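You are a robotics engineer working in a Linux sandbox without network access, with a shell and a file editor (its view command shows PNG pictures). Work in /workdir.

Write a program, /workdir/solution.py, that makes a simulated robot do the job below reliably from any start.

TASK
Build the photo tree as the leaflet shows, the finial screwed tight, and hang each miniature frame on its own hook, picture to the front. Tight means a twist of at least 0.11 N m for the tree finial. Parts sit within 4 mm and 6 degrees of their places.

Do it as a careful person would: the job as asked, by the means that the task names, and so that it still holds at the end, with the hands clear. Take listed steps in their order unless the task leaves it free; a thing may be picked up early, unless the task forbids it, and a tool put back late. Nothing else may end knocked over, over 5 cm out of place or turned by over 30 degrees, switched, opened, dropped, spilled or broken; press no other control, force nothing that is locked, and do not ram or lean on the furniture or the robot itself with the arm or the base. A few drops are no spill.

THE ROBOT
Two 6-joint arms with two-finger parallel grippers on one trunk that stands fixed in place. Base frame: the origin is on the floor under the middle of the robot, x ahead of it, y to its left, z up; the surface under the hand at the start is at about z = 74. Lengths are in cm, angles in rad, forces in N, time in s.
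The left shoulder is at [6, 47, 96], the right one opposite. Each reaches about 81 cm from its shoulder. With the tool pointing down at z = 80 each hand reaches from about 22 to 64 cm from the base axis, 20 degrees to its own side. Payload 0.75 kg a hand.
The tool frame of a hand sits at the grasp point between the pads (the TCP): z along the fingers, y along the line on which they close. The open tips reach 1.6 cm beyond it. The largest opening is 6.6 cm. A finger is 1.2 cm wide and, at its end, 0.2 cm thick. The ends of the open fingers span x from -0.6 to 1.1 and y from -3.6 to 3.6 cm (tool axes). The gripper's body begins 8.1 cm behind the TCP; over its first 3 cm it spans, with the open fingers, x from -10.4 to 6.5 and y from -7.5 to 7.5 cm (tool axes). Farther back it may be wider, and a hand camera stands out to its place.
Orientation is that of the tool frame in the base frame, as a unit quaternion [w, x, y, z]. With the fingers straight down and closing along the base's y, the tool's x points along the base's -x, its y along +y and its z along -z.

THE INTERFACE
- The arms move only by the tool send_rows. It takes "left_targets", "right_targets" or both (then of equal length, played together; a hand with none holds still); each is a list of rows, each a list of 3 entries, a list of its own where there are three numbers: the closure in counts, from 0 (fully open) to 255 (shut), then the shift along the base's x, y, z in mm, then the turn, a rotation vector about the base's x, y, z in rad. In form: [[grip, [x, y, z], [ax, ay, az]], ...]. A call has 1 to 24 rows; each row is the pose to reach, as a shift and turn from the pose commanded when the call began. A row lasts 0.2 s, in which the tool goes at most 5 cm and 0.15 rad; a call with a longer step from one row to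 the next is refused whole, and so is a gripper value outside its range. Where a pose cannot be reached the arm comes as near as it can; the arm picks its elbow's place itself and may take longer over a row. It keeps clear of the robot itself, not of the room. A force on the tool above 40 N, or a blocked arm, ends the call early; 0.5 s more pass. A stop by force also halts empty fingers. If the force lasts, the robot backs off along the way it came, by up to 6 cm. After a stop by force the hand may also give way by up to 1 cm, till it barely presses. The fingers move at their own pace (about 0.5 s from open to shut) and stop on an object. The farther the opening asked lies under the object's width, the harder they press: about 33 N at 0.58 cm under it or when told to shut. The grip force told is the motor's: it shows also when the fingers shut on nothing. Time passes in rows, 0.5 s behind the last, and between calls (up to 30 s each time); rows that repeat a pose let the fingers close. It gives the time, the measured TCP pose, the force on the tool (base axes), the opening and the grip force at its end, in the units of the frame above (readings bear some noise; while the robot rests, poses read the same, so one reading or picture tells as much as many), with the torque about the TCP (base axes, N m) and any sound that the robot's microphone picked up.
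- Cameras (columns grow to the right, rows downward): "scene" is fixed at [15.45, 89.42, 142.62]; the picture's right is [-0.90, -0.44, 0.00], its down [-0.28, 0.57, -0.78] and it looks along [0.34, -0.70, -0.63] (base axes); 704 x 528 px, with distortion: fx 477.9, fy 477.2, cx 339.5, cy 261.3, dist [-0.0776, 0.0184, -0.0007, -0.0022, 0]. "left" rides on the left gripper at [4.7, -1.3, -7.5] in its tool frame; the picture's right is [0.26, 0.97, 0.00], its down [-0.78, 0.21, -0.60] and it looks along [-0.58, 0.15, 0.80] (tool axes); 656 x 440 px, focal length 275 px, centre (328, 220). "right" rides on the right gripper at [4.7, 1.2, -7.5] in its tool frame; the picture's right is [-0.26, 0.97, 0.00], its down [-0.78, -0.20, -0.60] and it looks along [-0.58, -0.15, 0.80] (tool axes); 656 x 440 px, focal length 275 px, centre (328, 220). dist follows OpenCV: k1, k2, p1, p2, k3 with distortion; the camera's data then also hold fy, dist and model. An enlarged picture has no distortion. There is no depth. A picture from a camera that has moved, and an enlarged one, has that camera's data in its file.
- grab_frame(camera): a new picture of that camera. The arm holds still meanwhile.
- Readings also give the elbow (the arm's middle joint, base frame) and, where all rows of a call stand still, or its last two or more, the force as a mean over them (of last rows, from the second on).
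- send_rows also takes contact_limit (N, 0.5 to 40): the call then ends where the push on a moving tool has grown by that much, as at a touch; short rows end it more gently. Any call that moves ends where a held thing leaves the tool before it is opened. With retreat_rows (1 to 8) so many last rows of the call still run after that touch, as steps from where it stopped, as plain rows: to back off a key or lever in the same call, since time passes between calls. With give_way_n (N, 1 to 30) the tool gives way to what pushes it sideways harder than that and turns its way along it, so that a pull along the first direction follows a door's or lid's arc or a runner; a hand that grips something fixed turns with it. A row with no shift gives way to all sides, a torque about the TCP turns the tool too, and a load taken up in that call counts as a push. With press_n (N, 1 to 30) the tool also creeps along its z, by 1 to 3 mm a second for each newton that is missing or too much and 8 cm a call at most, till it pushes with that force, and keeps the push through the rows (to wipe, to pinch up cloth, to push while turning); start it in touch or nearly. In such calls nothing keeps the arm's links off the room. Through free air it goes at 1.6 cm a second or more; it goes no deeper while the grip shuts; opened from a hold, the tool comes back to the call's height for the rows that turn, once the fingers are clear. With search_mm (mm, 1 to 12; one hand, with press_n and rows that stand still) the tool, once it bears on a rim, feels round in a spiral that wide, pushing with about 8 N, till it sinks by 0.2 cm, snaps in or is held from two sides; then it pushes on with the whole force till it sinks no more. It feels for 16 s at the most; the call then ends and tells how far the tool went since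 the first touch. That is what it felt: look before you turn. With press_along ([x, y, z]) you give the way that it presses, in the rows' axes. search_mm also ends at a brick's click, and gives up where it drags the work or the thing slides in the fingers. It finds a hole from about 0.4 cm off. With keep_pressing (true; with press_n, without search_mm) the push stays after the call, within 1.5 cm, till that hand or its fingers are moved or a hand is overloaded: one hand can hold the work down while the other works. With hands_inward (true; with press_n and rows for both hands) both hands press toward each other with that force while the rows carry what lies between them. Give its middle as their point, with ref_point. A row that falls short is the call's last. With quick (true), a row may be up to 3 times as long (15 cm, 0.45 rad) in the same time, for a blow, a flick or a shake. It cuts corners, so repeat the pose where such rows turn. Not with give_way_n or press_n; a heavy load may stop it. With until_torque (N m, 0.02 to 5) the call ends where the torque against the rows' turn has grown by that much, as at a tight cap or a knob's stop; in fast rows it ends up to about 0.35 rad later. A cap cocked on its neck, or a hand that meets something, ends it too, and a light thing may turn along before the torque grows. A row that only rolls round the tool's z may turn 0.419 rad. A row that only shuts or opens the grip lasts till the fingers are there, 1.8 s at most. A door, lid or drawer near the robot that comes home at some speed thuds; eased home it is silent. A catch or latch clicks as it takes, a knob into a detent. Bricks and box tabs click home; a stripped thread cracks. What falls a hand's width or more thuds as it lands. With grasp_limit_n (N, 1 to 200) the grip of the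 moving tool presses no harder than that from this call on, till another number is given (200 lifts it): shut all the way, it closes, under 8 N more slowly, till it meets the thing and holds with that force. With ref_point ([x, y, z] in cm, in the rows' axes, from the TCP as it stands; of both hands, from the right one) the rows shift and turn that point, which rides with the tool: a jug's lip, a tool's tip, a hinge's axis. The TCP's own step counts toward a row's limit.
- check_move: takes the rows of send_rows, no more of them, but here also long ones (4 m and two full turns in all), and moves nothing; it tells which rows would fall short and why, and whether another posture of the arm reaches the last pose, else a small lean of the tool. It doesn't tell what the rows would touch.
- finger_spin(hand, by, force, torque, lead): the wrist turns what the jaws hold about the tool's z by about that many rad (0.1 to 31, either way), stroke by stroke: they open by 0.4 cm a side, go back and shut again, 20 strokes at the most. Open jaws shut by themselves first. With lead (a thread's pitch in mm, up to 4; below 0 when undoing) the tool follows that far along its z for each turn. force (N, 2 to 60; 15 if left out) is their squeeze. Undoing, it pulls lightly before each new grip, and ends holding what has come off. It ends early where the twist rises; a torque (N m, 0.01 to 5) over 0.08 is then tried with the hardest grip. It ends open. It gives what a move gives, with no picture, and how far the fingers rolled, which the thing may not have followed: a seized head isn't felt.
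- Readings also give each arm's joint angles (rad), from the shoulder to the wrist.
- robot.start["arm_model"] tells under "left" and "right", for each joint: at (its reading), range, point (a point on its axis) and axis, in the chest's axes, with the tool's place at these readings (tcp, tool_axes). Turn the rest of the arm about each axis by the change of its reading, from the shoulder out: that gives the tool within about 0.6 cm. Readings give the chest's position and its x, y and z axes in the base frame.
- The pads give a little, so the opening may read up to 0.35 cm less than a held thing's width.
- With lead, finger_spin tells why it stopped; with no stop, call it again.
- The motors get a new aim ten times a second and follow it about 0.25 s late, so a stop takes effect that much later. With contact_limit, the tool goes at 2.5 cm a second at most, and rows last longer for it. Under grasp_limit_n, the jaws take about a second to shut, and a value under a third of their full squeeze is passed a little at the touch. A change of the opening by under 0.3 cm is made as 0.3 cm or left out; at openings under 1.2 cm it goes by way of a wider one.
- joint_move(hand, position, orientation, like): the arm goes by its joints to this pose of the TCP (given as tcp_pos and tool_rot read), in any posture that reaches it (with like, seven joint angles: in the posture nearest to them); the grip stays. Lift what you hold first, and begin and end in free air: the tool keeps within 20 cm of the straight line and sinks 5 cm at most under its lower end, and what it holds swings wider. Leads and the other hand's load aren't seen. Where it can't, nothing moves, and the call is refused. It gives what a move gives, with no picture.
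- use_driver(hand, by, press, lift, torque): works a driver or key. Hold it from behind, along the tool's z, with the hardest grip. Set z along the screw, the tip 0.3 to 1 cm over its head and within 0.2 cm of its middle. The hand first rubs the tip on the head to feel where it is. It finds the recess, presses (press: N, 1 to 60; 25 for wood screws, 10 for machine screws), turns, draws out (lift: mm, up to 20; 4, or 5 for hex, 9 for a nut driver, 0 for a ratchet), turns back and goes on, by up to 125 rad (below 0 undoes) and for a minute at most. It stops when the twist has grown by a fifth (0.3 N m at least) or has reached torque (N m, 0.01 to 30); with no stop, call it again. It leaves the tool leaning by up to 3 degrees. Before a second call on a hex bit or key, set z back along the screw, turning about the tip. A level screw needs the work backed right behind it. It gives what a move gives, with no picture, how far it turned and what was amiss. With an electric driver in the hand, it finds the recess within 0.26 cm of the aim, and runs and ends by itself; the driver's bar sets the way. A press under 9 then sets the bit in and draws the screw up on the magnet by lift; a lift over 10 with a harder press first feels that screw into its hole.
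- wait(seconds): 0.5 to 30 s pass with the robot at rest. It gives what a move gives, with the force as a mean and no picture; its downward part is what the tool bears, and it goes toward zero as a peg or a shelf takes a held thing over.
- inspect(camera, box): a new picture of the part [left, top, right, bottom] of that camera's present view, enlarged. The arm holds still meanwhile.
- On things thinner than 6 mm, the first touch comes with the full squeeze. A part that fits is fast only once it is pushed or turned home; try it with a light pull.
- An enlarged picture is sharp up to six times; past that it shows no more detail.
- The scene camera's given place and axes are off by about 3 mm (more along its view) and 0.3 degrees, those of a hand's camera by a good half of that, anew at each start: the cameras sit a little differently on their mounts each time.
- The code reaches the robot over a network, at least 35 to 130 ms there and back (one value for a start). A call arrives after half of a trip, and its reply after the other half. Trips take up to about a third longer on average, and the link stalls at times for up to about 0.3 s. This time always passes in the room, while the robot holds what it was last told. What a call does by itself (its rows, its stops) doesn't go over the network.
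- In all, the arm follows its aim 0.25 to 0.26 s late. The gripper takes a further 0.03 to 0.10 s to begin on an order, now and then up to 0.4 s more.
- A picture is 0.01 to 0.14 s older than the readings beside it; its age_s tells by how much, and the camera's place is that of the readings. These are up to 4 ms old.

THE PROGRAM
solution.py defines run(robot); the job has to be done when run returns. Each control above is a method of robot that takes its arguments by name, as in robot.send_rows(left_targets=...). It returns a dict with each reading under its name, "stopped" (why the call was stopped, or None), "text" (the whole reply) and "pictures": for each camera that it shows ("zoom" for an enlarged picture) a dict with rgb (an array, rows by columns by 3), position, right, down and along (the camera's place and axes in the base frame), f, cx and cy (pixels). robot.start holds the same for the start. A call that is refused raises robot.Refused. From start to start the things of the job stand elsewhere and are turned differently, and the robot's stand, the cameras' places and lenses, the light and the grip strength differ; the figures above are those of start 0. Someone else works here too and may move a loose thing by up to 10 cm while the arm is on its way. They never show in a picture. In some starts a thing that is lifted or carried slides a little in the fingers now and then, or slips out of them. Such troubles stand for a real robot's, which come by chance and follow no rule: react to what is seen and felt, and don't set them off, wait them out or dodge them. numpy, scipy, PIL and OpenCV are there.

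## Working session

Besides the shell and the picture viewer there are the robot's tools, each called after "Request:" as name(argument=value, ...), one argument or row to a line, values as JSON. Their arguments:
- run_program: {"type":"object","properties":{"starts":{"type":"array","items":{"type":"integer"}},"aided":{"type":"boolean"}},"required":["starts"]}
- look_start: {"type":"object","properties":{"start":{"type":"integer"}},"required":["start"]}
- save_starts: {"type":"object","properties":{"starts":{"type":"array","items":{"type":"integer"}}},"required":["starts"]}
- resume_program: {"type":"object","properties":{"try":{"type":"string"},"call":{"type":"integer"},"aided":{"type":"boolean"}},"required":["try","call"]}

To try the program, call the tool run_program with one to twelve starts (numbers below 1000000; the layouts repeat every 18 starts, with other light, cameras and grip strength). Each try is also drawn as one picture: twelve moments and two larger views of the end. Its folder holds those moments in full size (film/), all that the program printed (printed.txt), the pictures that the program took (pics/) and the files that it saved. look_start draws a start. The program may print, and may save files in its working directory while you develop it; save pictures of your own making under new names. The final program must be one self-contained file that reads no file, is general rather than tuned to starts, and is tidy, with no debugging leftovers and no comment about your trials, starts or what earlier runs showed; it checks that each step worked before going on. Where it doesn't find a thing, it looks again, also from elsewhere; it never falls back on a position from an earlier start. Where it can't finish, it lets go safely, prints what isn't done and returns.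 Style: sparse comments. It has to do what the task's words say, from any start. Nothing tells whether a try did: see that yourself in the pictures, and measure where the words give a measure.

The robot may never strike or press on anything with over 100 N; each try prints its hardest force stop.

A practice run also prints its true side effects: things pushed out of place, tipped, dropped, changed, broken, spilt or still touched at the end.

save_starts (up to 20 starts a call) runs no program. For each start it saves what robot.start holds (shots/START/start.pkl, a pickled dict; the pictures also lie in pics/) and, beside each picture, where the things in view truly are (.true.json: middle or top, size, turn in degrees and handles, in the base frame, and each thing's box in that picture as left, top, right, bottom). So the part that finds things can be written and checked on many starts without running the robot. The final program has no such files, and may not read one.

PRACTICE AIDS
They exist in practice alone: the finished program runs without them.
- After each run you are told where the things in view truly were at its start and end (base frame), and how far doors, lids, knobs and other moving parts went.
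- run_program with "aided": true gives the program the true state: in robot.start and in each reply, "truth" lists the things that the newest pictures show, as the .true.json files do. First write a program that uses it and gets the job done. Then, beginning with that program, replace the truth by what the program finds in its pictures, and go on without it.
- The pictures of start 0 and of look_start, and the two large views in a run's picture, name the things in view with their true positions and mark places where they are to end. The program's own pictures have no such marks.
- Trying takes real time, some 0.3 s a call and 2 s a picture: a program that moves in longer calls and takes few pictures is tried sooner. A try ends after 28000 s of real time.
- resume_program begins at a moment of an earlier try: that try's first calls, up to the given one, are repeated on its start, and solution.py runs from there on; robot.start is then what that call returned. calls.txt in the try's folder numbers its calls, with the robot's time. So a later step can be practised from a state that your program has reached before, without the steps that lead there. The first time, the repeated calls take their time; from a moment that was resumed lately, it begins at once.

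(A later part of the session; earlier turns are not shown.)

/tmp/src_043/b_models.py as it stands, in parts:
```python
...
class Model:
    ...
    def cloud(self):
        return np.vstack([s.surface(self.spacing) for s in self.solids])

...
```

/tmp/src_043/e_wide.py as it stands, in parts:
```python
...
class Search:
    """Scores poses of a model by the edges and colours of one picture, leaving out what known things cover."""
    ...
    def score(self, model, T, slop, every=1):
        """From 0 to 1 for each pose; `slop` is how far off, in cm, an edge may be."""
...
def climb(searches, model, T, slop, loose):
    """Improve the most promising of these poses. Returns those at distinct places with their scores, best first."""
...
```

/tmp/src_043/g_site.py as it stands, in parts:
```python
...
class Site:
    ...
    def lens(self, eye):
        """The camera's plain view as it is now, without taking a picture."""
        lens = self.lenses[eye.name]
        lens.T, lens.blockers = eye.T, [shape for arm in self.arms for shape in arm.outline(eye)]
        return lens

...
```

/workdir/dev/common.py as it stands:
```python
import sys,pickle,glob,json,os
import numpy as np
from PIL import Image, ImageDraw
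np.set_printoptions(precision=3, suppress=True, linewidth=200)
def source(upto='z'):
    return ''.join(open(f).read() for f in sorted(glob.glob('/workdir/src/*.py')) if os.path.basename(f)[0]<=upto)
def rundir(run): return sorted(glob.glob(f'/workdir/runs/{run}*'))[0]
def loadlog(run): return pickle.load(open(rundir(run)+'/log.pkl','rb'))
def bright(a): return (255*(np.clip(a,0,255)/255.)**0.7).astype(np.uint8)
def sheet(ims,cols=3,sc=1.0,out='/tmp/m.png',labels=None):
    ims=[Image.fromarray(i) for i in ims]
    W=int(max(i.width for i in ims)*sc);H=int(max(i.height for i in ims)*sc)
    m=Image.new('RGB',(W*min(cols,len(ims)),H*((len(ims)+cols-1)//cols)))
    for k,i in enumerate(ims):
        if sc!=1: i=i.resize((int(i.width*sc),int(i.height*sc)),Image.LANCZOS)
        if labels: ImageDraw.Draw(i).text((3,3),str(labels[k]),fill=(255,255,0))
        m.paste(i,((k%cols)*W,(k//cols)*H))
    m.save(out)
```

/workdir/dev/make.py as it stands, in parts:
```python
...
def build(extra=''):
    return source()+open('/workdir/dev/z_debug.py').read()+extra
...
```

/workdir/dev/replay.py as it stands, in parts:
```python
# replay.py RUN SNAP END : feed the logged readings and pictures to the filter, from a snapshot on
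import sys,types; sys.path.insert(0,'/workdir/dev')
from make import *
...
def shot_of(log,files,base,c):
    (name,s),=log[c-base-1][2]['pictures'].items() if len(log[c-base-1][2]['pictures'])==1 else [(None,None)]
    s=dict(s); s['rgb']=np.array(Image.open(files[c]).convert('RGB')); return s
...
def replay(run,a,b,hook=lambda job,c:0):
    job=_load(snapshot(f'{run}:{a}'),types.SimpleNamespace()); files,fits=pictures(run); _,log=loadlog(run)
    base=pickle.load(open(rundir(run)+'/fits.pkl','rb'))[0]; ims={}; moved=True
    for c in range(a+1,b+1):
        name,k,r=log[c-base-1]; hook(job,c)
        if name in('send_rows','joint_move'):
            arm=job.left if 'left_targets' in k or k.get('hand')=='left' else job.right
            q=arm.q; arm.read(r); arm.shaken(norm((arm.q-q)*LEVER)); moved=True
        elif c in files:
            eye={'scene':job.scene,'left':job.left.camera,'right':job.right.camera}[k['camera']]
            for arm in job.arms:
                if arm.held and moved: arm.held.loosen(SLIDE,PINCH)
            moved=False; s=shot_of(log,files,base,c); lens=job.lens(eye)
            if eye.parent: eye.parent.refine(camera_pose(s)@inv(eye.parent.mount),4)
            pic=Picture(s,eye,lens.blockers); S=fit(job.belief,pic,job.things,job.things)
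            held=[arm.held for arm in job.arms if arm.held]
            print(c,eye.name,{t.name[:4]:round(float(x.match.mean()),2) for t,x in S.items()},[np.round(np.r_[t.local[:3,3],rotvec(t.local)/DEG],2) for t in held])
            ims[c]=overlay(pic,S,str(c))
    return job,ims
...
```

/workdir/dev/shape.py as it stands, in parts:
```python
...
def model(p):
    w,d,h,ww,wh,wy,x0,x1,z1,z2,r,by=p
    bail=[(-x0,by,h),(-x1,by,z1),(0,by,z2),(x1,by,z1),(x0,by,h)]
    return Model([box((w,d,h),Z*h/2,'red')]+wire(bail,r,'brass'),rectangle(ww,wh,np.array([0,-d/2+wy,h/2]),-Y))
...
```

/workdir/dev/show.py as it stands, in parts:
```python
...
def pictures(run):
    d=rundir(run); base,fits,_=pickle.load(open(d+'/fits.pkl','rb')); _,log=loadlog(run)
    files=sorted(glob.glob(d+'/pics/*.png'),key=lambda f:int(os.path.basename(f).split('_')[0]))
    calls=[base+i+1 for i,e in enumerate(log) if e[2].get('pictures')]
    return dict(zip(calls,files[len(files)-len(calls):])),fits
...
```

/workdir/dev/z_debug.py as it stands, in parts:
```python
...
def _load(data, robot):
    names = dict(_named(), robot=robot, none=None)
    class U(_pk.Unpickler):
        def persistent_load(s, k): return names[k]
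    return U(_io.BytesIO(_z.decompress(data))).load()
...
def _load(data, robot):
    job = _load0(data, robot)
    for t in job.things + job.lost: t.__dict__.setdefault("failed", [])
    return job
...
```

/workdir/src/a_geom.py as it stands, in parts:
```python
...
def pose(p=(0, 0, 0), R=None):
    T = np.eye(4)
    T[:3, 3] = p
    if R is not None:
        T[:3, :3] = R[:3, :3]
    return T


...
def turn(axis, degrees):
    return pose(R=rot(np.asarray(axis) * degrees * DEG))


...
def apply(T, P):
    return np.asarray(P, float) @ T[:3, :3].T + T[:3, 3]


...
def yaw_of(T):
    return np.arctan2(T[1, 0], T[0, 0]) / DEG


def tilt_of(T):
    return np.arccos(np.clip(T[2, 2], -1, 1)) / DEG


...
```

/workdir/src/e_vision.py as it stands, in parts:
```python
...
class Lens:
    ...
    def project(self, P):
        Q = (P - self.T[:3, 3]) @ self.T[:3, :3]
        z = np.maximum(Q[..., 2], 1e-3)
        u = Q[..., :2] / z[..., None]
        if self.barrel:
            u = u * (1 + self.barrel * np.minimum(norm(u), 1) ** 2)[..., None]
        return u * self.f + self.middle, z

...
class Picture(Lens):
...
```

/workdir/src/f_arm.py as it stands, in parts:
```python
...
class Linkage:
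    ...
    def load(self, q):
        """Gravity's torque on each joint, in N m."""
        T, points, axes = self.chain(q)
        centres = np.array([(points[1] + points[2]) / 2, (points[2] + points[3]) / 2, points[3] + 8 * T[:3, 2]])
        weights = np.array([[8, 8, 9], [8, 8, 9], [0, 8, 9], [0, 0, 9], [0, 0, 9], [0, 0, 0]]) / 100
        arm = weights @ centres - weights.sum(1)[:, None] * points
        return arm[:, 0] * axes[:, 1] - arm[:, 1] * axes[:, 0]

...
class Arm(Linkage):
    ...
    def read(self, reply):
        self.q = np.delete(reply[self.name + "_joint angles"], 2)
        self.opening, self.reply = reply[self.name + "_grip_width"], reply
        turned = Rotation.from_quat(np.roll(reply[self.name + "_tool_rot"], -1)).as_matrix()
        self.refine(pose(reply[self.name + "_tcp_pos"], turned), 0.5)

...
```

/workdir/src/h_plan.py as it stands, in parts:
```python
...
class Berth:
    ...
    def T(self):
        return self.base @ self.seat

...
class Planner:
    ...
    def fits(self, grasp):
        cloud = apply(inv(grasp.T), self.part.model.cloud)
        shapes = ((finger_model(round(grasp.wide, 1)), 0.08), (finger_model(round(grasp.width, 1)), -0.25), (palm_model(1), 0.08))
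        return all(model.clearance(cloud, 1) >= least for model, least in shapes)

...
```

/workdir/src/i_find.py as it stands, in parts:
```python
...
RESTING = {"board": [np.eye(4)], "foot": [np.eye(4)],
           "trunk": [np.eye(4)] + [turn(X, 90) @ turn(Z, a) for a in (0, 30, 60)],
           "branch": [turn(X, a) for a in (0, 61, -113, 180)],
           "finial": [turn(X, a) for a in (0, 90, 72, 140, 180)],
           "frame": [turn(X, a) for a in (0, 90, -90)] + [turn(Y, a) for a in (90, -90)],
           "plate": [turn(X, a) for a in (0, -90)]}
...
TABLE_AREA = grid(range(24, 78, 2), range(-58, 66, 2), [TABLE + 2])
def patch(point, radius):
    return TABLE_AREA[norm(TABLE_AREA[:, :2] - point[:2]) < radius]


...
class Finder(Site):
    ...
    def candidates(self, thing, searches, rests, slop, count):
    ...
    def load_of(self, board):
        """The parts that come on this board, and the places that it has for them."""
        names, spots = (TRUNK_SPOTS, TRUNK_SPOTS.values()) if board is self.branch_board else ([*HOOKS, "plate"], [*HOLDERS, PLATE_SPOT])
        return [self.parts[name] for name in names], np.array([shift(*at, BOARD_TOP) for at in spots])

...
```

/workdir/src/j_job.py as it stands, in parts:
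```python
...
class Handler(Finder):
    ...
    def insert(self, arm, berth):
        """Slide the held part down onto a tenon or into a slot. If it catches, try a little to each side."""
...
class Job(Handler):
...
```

View /tmp/m.png

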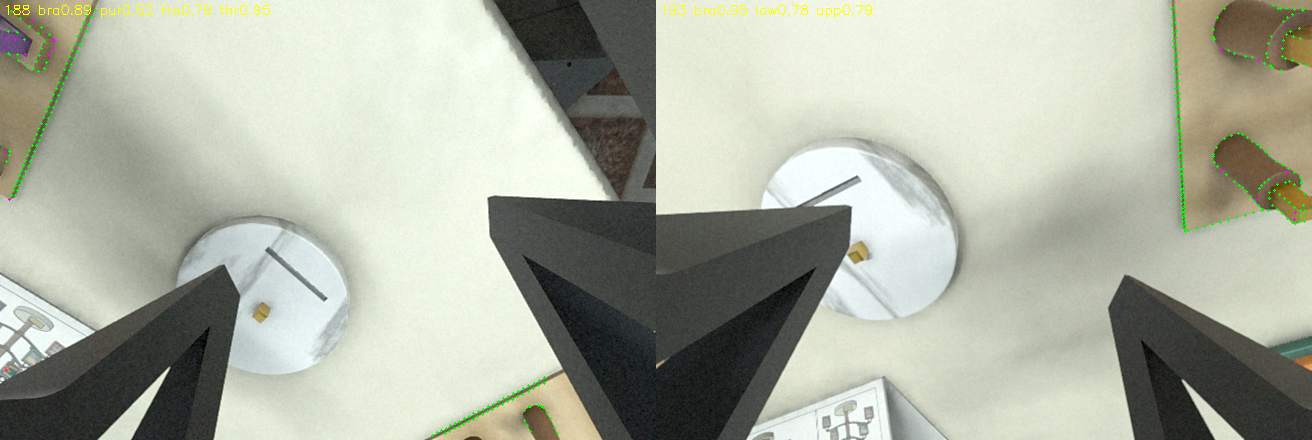

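```bash
cd /workdir; cat > /tmp/r58.py <<'E'
import sys,types; sys.path.insert(0,'/workdir/dev')
from replay import *
run='046_start58'; start,log=loadlog(run); files,fits=pictures(run)
job=Job(types.SimpleNamespace(start=start))
def upto(a,b):
    for c in range(a+1,b+1):
        name,k,r=log[c-1]
        if name in('send_rows','joint_move'):
            arm=job.left if 'left_targets' in k or k.get('hand')=='left' else job.right; arm.read(r)
def pic(c):
    k=log[c-1][1]; eye={'scene':job.scene,'left':job.left.camera,'right':job.right.camera}[k['camera']]
    return Picture(shot_of(log,files,0,c),eye,job.lens(eye).blockers)
upto(0,8); b=job.branch_board
s7=Search(pic(7),[],TABLE_AREA); print('white',job.scene.white)
for k in range(4):
    f=job.candidates(b,[s7],RESTING['board'],0.5+b.model.radius/20,60000); T=f[0][0]
    s8=Search(pic(8),[],np.vstack([apply(T,b.model.cloud[::9]),patch(T[:3,3],6)]))
    g=job.candidates(b,[s8],RESTING['board'],0.3+b.model.radius/30,12000)[0]
    print(np.round(T[:3,3],1),round(yaw_of(T)),round(tilt_of(T)),f[0][1],'|',np.round(g[0][:3,3],1),round(yaw_of(g[0])),g[1])
    parts,seats=job.load_of(b); print(np.round([s8.score(p.model,g[0]@seats,0.3) for p in parts],2).tolist())
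for a,c in ((8,11),(11,13),(13,20),(20,30),(30,188)):
    upto(a,c); p=pic(c); w=p.eye.white; p.eye.white=None; Search(p,[],TABLE_AREA); print(c,p.eye.name,np.round(p.eye.white,3)); 
E
python3 /tmp/r58.py; C=3 S=0.7 python3 dev/show.py 046_start58 11 13 15 151 198 210
```

```text
white [0.56 0.61 0.56]
[38.6 27.6 74. ] -98 0 0.7439136683940887 | [38.7 27.4 74. ] -96 0.6834909200668334
[[0.7, 0.79, 0.56], [0.7, 0.79, 0.56], [0.6, 0.71, 0.63]]
[38.6 27.5 74. ] -98 0 0.7454182386398315 | [38.7 27.4 74. ] -96 0.6790871798992156
[[0.73, 0.8, 0.62], [0.73, 0.8, 0.62], [0.63, 0.72, 0.7]]
[38.6 27.6 74. ] -98 0 0.7456533789634704 | [38.7 27.4 74. ] -96 0.6810630738735198
[[0.66, 0.77, 0.52], [0.66, 0.77, 0.52], [0.57, 0.69, 0.58]]
[38.6 27.5 74. ] -98 0 0.7394064396619796 | [38.7 27.3 74. ] -96 0.6789754211902618
[[0.75, 0.83, 0.64], [0.75, 0.83, 0.64], [0.64, 0.73, 0.73]]
11 right [0.66 0.6  0.46]
13 right [0.58 0.61 0.55]
20 left [0.59 0.6  0.53]
30 right [0.57 0.61 0.55]
188 right [0.58 0.61 0.55]
```

View /tmp/m.png

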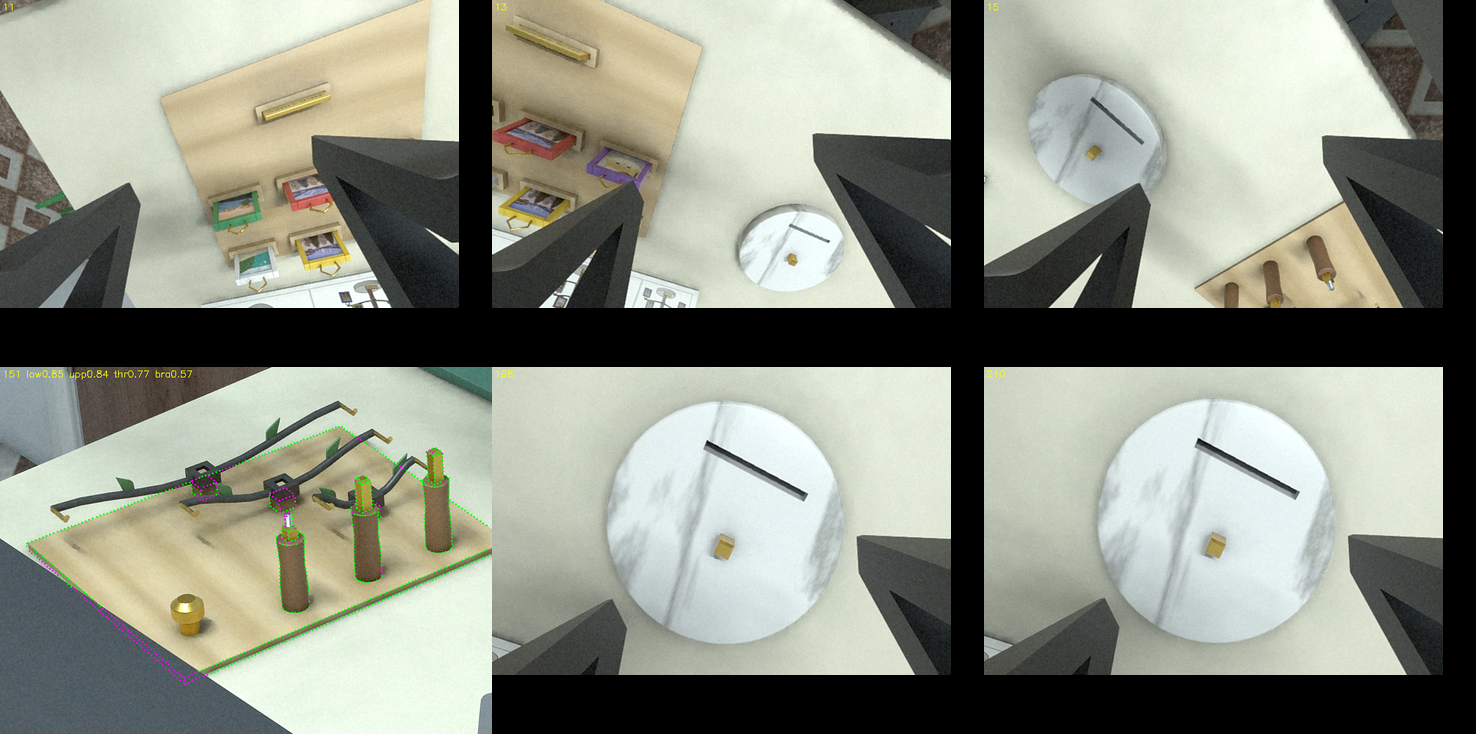

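```bash
cd /workdir; python3 - <<'E'
s=open('/tmp/r58.py').read()
s=s[:s.index('for k in range(4)')]+'''
f=job.candidates(b,[s7],RESTING['board'],0.5+b.model.radius/20,60000); T=f[0][0]
s8=Search(pic(8),[],np.vstack([apply(T,b.model.cloud[::9]),patch(T[:3,3],6)]))
parts,seats=job.load_of(b)
for k in range(5):
    g=climb([s8],b.model,np.array([T]*20),0.3+b.model.radius/30,False)[0]
    print(np.round(g[0][:3,3],2),round(yaw_of(g[0]),1),round(g[1],3),np.round([s8.score(p.model,g[0]@seats,0.3) for p in parts],2).tolist())
for x in np.arange(37.5,40.1,0.3):
    G=pose((x,27.5,74))@turn(Z,-96); print(round(x,1),np.round(s8.score(b.model,G[None],0.2),3),np.round(s8.score(parts[0].model,G@seats,0.3),2))
'''
open('/tmp/r58b.py','w').write(s)
E
python3 /tmp/r58b.py
```

```text
white [0.56 0.61 0.56]
[40.4  27.15 74.  ] -95.9 0.692 [[0.17, 0.13, 0.17], [0.17, 0.13, 0.17], [0.19, 0.11, 0.12]]
[40.4  27.18 74.  ] -95.9 0.692 [[0.18, 0.13, 0.17], [0.18, 0.13, 0.17], [0.19, 0.11, 0.12]]
[38.72 27.38 74.  ] -96.1 0.682 [[0.7, 0.8, 0.57], [0.7, 0.8, 0.57], [0.61, 0.72, 0.64]]
[40.51 27.21 74.  ] -95.7 0.688 [[0.16, 0.12, 0.15], [0.16, 0.12, 0.15], [0.18, 0.11, 0.11]]
[40.39 27.2  74.  ] -96.0 0.692 [[0.17, 0.13, 0.17], [0.17, 0.13, 0.17], [0.19, 0.11, 0.12]]
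37.5 [0.62] [0.14 0.17 0.09]
37.8 [0.61] [0.18 0.21 0.13]
38.1 [0.6] [0.24 0.27 0.19]
38.4 [0.63] [0.41 0.49 0.27]
38.7 [0.66] [0.63 0.72 0.5 ]
39.0 [0.65] [0.83 0.85 0.73]
39.3 [0.57] [0.77 0.72 0.71]
39.6 [0.56] [0.54 0.47 0.5 ]
39.9 [0.53] [0.34 0.27 0.31]
```

```bash
cd /workdir; python3 - <<'E'
s=open('/tmp/r58.py').read()
s=s[:s.index('for k in range(4)')]+'''
print(np.round(job.scene.T[:3,3],1)); ims=[]
for c in (7,8):
    p=pic(c); im=p.rgb.copy()
    for x,z,col in ((17.9,83.6,(255,0,0)),(17.3,83,(0,255,0))):
        for u in p.project(np.array([(x,y,z) for y in np.arange(-63,63.1,1.5)]))[0]: cv2.circle(im,(int(u[0]),int(u[1])),2,col,-1)
    ims.append(im)
sheet(ims,cols=2)
import glob,pickle
print(sorted({tuple(np.round(pickle.load(open(f,'rb'))['pictures']['scene']['position']).tolist()) for f in glob.glob('/workdir/shots/*/start.pkl')}))
'''
open('/tmp/r58c.py','w').write(s)
E
python3 /tmp/r58c.py
```

```text
white [0.56 0.61 0.56]
[ -63.7 -117.9  184.3]
[(-62.0, -97.0, 182.0), (-55.0, -102.0, 191.0), (-43.0, 97.0, 171.0), (-37.0, -117.0, 203.0), (-32.0, -86.0, 224.0), (-29.0, 71.0, 184.0), (-29.0, 104.0, 232.0), (-28.0, -81.0, 169.0), (-22.0, -75.0, 191.0), (-19.0, -76.0, 181.0), (-18.0, -89.0, 175.0), (-14.0, 76.0, 195.0), (-13.0, 66.0, 174.0), (-11.0, -100.0, 233.0), (-11.0, -81.0, 182.0), (-9.0, -82.0, 182.0), (-7.0, 65.0, 195.0), (-6.0, -86.0, 179.0), (-6.0, -62.0, 154.0), (-6.0, -60.0, 195.0), (-4.0, -68.0, 195.0), (-2.0, -85.0, 181.0), (2.0, -85.0, 206.0), (4.0, 82.0, 145.0), (7.0, 51.0, 165.0), (8.0, -118.0, 113.0), (10.0, -57.0, 164.0), (13.0, -116.0, 159.0), (13.0, -116.0, 191.0), (13.0, -70.0, 158.0), (13.0, -56.0, 170.0), (13.0, -48.0, 170.0), (15.0, 89.0, 143.0), (21.0, -59.0, 165.0), (23.0, -75.0, 149.0), (23.0, -49.0, 160.0)]
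```

View /tmp/m.png

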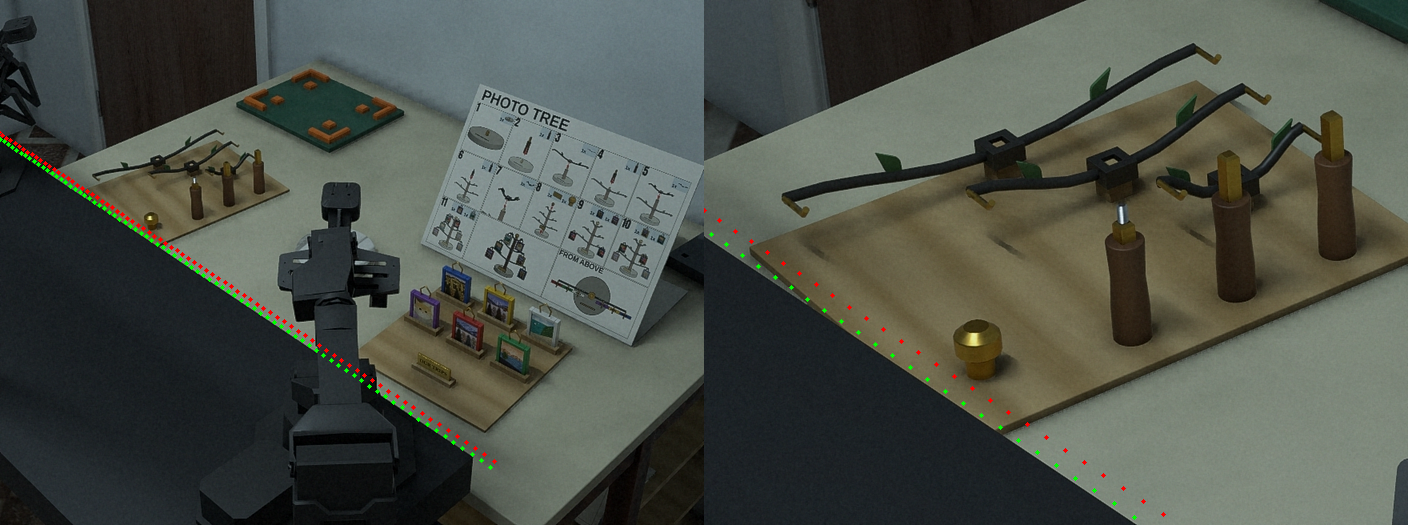

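```bash
cd /workdir; cat > /tmp/w.py <<'E'
import sys,types; sys.path.insert(0,'/workdir/dev')
from make import *
exec(build())
for d in sorted(glob.glob('/workdir/runs/04[236]_*')):
    S=pickle.load(open(d+'/fits.pkl','rb'))[2]
    if not S: continue
    job=_load(S[max(S)],types.SimpleNamespace()); w=job.scene.white
    print(d[-11:],np.round(w,3),[None if a.camera.white is None else np.round(a.camera.white-w,3).tolist() for a in job.arms])
E
python3 /tmp/w.py | sed 's/  */ /g'; for d in runs/046_*; do echo $d $(grep -m1 "SNAP foot" $d/notes.txt) $(grep -c DISTRUST $d/notes.txt) $(grep "locks" $d/notes.txt | cut -d' ' -f3- | tr '\n' ' ' | cut -c1-150); grep FINAL $d/notes.txt | tail -1 | cut -c1-220; done
```

```text
042_start36 [0.59 0.6 0.54] [[0.010999999940395355, -0.003000000026077032, -0.009999999776482582], None]
042_start37 [0.6 0.6 0.53] [[-0.00800000037997961, 0.003000000026077032, 0.004999999888241291], None]
042_start38 [0.62 0.61 0.5 ] [[-0.023000000044703484, 0.003000000026077032, 0.024000000208616257], [-0.01899999938905239, 0.0, 0.02199999988079071]]
042_start39 [0.6 0.6 0.52] [[0.0020000000949949026, -0.0010000000474974513, -0.0010000000474974513], [-0.007000000216066837, 0.003000000026077032, 0.004000000189989805]]
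042_start40 [0.59 0.6 0.55] [[-0.013000000268220901, 0.008999999612569809, 0.004999999888241291], [-0.02800000086426735, -0.008999999612569809, 0.03799999877810478]]
042_start41 [0.61 0.6 0.52] [[0.003000000026077032, -0.003000000026077032, -0.0], None]
042_start42 [0.57 0.61 0.55] [[0.03099999949336052, -0.004000000189989805, -0.028999999165534973], [0.009999999776482582, -0.010999999940395355, 0.0020000000949949026]]
042_start44 [0.57 0.61 0.55] [[-0.009999999776482582, 0.0010000000474974513, 0.008999999612569809], [0.00800000037997961, 0.004000000189989805, -0.013000000268220901]]
042_start45 [0.58 0.61 0.54] [[-0.008999999612569809, -0.003000000026077032, 0.013000000268220901], [-0.017999999225139618, 0.0010000000474974513, 0.017999999225139618]]
042_start47 [0.58 0.61 0.53] [[-0.0010000000474974513, -0.007000000216066837, 0.009999999776482582], [-0.004000000189989805, -0.007000000216066837, 0.012000000104308128]]
042_start48 [0.61 0.61 0.5 ] [[-0.0430000014603138, 0.009999999776482582, 0.03700000047683716], [-0.01899999938905239, 0.0020000000949949026, 0.019999999552965164]]
042_start50 [0.61 0.61 0.5 ] [[-0.008999999612569809, -0.0020000000949949026, 0.014000000432133675], [-0.017999999225139618, -0.003000000026077032, 0.026000000536441803]]
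043_start43 [0.61 0.61 0.51] [[-0.017000000923871994, 0.0010000000474974513, 0.01899999938905239], None]
043_start46 [0.59 0.6 0.53] [[0.05400000140070915, -0.019999999552965164, -0.0430000014603138], None]
043_start49 [0.61 0.6 0.52] [[-0.017999999225139618, 0.012000000104308128, 0.007000000216066837], [-0.01600000075995922, 0.004000000189989805, 0.013000000268220901]]
043_start51 [0.58 0.61 0.54] [[-0.01899999938905239, 0.0, 0.019999999552965164], [-0.02199999988079071, -0.0010000000474974513, 0.024000000208616257]]
043_start52 [0.58 0.6 0.55] [[-0.0, 0.0020000000949949026, -0.0020000000949949026], None]
043_start53 [0.62 0.6 0.51] [[-0.007000000216066837, -0.0010000000474974513, 0.009999999776482582], None]
043_start57 [0.62 0.61 0.49] [[-0.0, 0.0010000000474974513, -0.0010000000474974513], None]
043_start66 [0.61 0.6 0.52] [[0.028999999165534973, -0.00800000037997961, -0.026000000536441803], None]
043_start68 [0.61 0.6 0.52] [[-0.023000000044703484, 0.014000000432133675, 0.009999999776482582], [-0.03200000151991844, 0.00800000037997961, 0.027000000700354576]]
046_start54 [0.6 0.6 0.53] [[-0.03799999877810478, 0.013000000268220901, 0.027000000700354576], None]
046_start55 [0.59 0.6 0.54] [[-0.0, 0.0010000000474974513, -0.0010000000474974513], None]
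046_start56 [0.64 0.6 0.49] [[0.004999999888241291, -0.007000000216066837, 0.0020000000949949026], [-0.01600000075995922, -0.0010000000474974513, 0.020999999716877937]]
046_start58 [0.56 0.61 0.56] [[0.03200000151991844, -0.009999999776482582, -0.023000000044703484], [0.08799999952316284, -0.007000000216066837, -0.09700000286102295]]
046_start64 [0.59 0.61 0.52] [[0.0010000000474974513, -0.0010000000474974513, -0.0], None]
046_start67 [0.58 0.61 0.54] [[-0.007000000216066837, -0.007000000216066837, 0.014999999664723873], [0.04800000041723251, -0.02199999988079071, -0.029999999329447746]]
046_start69 [0.61 0.61 0.52] [[-0.008999999612569809, 0.003000000026077032, 0.007000000216066837], [-0.004000000189989805, -0.004000000189989805, 0.008999999612569809]]
046_start70 [0.62 0.61 0.5 ] [[0.013000000268220901, -0.003000000026077032, -0.012000000104308128], [0.02500000037252903, -0.00800000037997961, -0.023000000044703484]]
046_start71 [0.6 0.6 0.53] [[-0.0, 0.0010000000474974513, -0.0010000000474974513], None]
046_start75 [0.57 0.6 0.56] [[0.014000000432133675, -0.003000000026077032, -0.010999999940395355], None]
runs/046_start54 [74] SNAP foot 0 [0.77] [0.75] [0.76] [0.81]
[1021] FINAL [-0.01  0.02] [-1.16 -0.54 -1.35] [[0.0, 0.0], [-0.0, 0.0], [0.0, 0.0], [1.0, -0.0], [-0.0, 0.0], [-1.0, 0.0]] 15
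runs/046_start55 [74] SNAP foot 0 [0.83] [0.79] [0.8] [0.79]
[856] FINAL [-0.06 -0.05] [-1.49  0.49  0.31] [[4.0, -2.0], [-0.0, -1.0], [0.0, -1.0], [-0.0, -0.0], [-1.0, -0.0], [-2.0, 0.0]] 15
runs/046_start56 [74] SNAP foot 0 [0.78] [0.78] [0.75] [0.78]
[911] FINAL [ 0.03 -0.02] [0.96 1.54 0.04] [[3.0, -2.0], [-2.0, -0.0], [-1.0, 0.0], [-0.0, -1.0], [1.0, -1.0], [-1.0, 0.0]] 15
runs/046_start58 0 [0.74] [0.72 0.72 0.72 0.72 0.72 0.72] [0.69 0.69 0.69 0.69 0.69 0.69] [0.77]
runs/046_start64 [76] SNAP foot 8 [0.47 0.48 0.48 0.5 0.48 0.48] [0.62 0.62 0.62 0.62 0.62 0.62] [0.82] [0.86]
[1099] FINAL [0.03 0.03] [ 0.05 -0.14  0.95] [[-1.0, -0.0], [-0.0, 0.0], [-2.0, 2.0], [0.0, -0.0], [1.0, -0.0], [-1.0, -0.0]] 15
runs/046_start67 [81] SNAP foot 1 [0.77] [0.78] [0.71 0.71 0.71 0.71 0.71 0.71] [0.8]
[1143] FINAL [-0.02 -0.06] [ 0.37 -1.8  -1.79] [[1.0, -0.0], [0.0, -1.0], [-4.0, 2.0], [-1.0, -1.0], [-2.0, -0.0], [-1.0, -0.0]] 15
runs/046_start69 [74] SNAP foot 1 [0.75] [0.71 0.71 0.71 0.71 0.71 0.71] [0.8] [0.82]
[1037] FINAL [ 0.03 -0.1 ] [-0.76 -0.08 -0.78] [[1.0, -0.0], [-2.0, -0.0], [-0.0, -0.0], [1.0, -0.0], [0.0, -0.0], [0.0, -0.0]] 15
runs/046_start70 [88] SNAP foot 0 [0.73] [0.63 0.62 0.63 0.62 0.63 0.63] [0.65 0.65 0.66 0.65 0.66 0.65] [0.82]
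[978] FINAL [-0.1   0.03] [1.12 2.32 1.84] [[3.0, -2.0], [-2.0, -1.0], [-0.0, -1.0], [0.0, -1.0], [1.0, -0.0], [-1.0, -0.0]] 15
runs/046_start71 [74] SNAP foot 1 [0.8] [0.75] [0.86] [0.86]
[908] FINAL [ 0.02 -0.03] [-0.76 -2.71 -1.09] [[1.0, -0.0], [-0.0, -0.0], [-2.0, 3.0], [0.0, -2.0], [1.0, -0.0], [0.0, -0.0]] 15
runs/046_start75 [74] SNAP foot 1 [0.8] [0.73] [0.74] [0.8]
[1021] FINAL [-0.   -0.04] [ 0.25 -1.64 -0.03] [[-1.0, -0.0], [0.0, -0.0], [-2.0, 1.0], [-1.0, -0.0], [0.0, -0.0], [-2.0, 0.0]] 15
```

```bash
cd /workdir && wc -l src/*.py && cat src/e_wide.py
```

```text
   136 src/a_geom.py
   147 src/b_models.py
    99 src/c_parts.py
    93 src/d_state.py
   197 src/e_vision.py
   112 src/e_wide.py
   311 src/f_arm.py
   248 src/g_site.py
   230 src/h_plan.py
   226 src/i_find.py
   712 src/j_job.py
  2511 total
# ---------------------------------------------------------------- searching a picture for a part

class Search:
    """Scores poses of a model by the edges and colours of one picture, leaving out what known things cover."""

    def __init__(self, picture, things, area):
        self.picture, self.area = picture, area
        self.eye = picture.T[:3, 3]
        self.scale = picture.f / np.median(norm(area[picture.shows(area)] - self.eye))
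        tall = [(t.model, t.T, 0) for t in things if t.kind not in ("board", "foot")]
        self.free = self.uncovered(picture.blockers + tall + [(PLATFORM, np.eye(4), 0)])
        rgb = cv2.GaussianBlur(picture.rgb.astype(np.float32), (0, 0), 0.8)
        r, g, b = np.moveaxis(rgb / self.table_colour(rgb, things), -1, 0)
        bright = (r + g + b) / 3 + 0.1
        self.tint = np.stack([np.log(bright), (r - g) / bright, ((r + g) / 2 - b) / bright], -1)

    def table_colour(self, rgb, things):
        """Exposure differs from picture to picture, but the hue of the table stays, once a wide view has shown it."""
        picture, eye = self.picture, self.picture.eye
        rays = picture.rays(RANDOM.uniform(0, picture.size, (4000, 2)))
        floor = self.eye + rays * ((TABLE - self.eye[2]) / np.minimum(rays[:, 2:], -1e-3))
        floor = floor[(abs(floor[:, :2] - (55, 3)) < (25, 55)).all(1)]
        floor = floor[picture.shows(floor, things)]
        if len(floor) < 40:
            return rgb.mean((0, 1))
        bare = pick(rgb.transpose(2, 0, 1), picture.project(floor)[0]).T + 1
        if eye.white is None:
            eye.white = unit(np.median(bare[bare.sum(1) >= np.median(bare.sum(1))], 0))
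        alike = bare[norm(unit(bare) - eye.white) < 0.03]
        return eye.white * (np.percentile(norm(alike), 75) if len(alike) > 40 else 1.4 * np.percentile(norm(bare), 75))

    def uncovered(self, shapes):
        free = np.ones(self.picture.size[::-1], np.uint8)
        for model, T, _ in shapes:
            for solid in model.solids:
                u, z = self.picture.project(apply(T, solid.points if len(solid.points) > 8 else solid.surface(5)))
                if (z > 0.5).sum() > 2:
                    cv2.fillConvexPoly(free, cv2.convexHull(np.clip(u[z > 0.5], -9999, 9999).astype(np.int32)), 0)
        free[[0, -1]] = free[:, [0, -1]] = 0
        return cv2.erode(free, np.ones((3, 3)), iterations=int(0.15 * self.scale) + 1)

    @remembered
    def chance(self, stuff):
        """Per pixel, the chance that it shows this stuff rather than table, board or anything else."""
        odds = {name: np.exp(-0.5 * (((self.tint - STUFFS[name][:3]) / STUFFS[name][3:]) ** 2).sum(-1)) / np.prod(STUFFS[name][3:])
                for name in {stuff, "table", "wood"}}
        return (odds[stuff] / (sum(odds.values()) + 8)).astype(np.float32)

    @remembered
    def layers(self, model, grow):
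        plain = np.array([self.chance(list(STUFFS)[k]) for k in np.unique(model.stuff)])
        return plain, np.array([cv2.GaussianBlur(cv2.dilate(layer, np.ones((2 * grow + 1,) * 2)), (0, 0), 0.5 + grow / 2) for layer in plain])

    def score(self, model, T, slop, every=1):
        """From 0 to 1 for each pose; `slop` is how far off, in cm, an edge may be."""
        R, p = T[:, :3, :3].astype(np.float32), T[:, None, :3, 3].astype(np.float32)
        view = ((self.eye - p - (R @ model.centre)[:, None]) @ R)[:, 0] @ VIEWS.T
        P, along, out, stuff = (column[:, ::every][view.argmax(1)] for column in model.contours)
        u, ahead, beside = (self.picture.project(Q @ R.transpose(0, 2, 1) + p)[0] for Q in (P, P + along, P + out))
        edge = self.picture.edge_score(u, (ahead - u)[..., ::-1] * (1, -1), max(round(slop * self.scale / 2.5), 1))
        plain, grown = self.layers(model, int(slop * self.scale * 0.6 + 0.5))
        layer = np.searchsorted(np.unique(model.stuff), stuff)
        inside = pick(grown, u - 0.15 * (beside - u), layer)
        outside = pick(plain, u + (0.2 + 1.2 * slop) * (beside - u), layer) * out.any(-1)
        seen = pick(self.free, u)
        unseen = np.maximum(0.8 - seen.mean(1), 0)
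        return ((seen * (edge + inside * (1 - outside)) / 2).mean(1) + 0.3 * unseen) / (seen.mean(1) + unseen)

    def guesses(self, model, rests, yaws, count):
        """These resting poses, turned and moved so that a point of the outline meets the border of a patch of its stuff."""
        main = np.bincount(model.contours[3].ravel()).argmax()
        blob = (self.chance(list(STUFFS)[main]) > 0.5).astype(np.uint8)
        rays = self.picture.rays(np.argwhere((blob > cv2.erode(blob, None)) & (self.free > 0))[:, ::-1])
        spots = self.eye + rays * ((TABLE + 1.5 - self.eye[2]) / np.minimum(rays[:, 2:], -1e-3))
        rays = rays[cKDTree(self.area[:, :2]).query(spots[:, :2])[0] < 4]
        if not len(rays):
            return np.array(rests)
        rays, T = RANDOM.choice(rays, count), RANDOM.choice(rests, count)
        R = Rotation.from_rotvec(np.outer(RANDOM.uniform(*yaws, count) * DEG, Z)).as_matrix() @ T[:, :3, :3]
        view, k = cKDTree(VIEWS).query(-unit((rays[:, None] @ R)[:, 0]))[1], RANDOM.integers(64, size=count)
        point = (R @ model.contours[0][view, k, :, None])[..., 0]
        T[:, :3, :3], T[:, :3, 3] = R, self.eye - point + rays * ((TABLE + T[:, 2, 3] + point[:, 2] - self.eye[2]) / rays[:, 2])[:, None]
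        return T[model.contours[3][view, k] == main]


def climb(searches, model, T, slop, loose):
    """Improve the most promising of these poses. Returns those at distinct places with their scores, best first."""
    def rate(poses, slop, every=1):
        return np.concatenate([np.mean([search.score(model, some, slop, every) for search in searches], 0)
                               for some in np.array_split(poses, len(poses) // 2000 + 1)])

    T = T[np.argsort(-rate(T, slop, 4))[:1200]]
    T = T[np.argsort(-rate(T, slop))[:100]]
    lever = np.array([norm(cross(model.points - model.centre, axis)).max() for axis in np.eye(3)])
    up, lowest = T[:, 2, :3], T[:, 2, 3] + (T[:, 2, :3] @ model.points[::5].T).min(1)
    for slop, keep in ((slop, 50), (slop * 0.6, 25), (slop * 0.35, 20), (slop * 0.2, 20)):
        for _ in range(7):
            d = RANDOM.normal(size=(len(T), 12, 6)) * np.linspace(0, slop, 12)[:, None] / np.r_[1, 1, 1, lever]
            d *= 1 if loose else np.array([1, 1, 0, 0, 0, 1])
            step = np.tile(np.eye(4), (len(T), 12, 1, 1))
            step[..., :3, :3] = Rotation.from_rotvec(d[..., 3:].reshape(-1, 3)).as_matrix().reshape(len(T), 12, 3, 3)
            step[..., :3, 3] = d[..., :3] + model.centre - step[..., :3, :3] @ model.centre
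            tries = T[:, None] @ step
            floats = tries[..., 2, 3] + (tries[..., 2, :3] @ model.points[::5].T).min(-1) - lowest[:, None]
            score = rate(tries.reshape(-1, 4, 4), slop).reshape(len(T), 12)
            score -= 0.01 * floats ** 2 + 0.15 * norm(tries[..., 2, :3] - up[:, None]) ** 2
            T, score = tries[np.arange(len(T)), score.argmax(1)], score.max(1)
        T, score, up, lowest = (column[np.argsort(-score)[:keep]] for column in (T, score, up, lowest))
    centres = T[:, :3] @ np.r_[model.centre, 1]
    return [(T[i], score[i]) for i in range(len(T)) if (norm(centres[:i] - centres[i]) > 2).all()]
```

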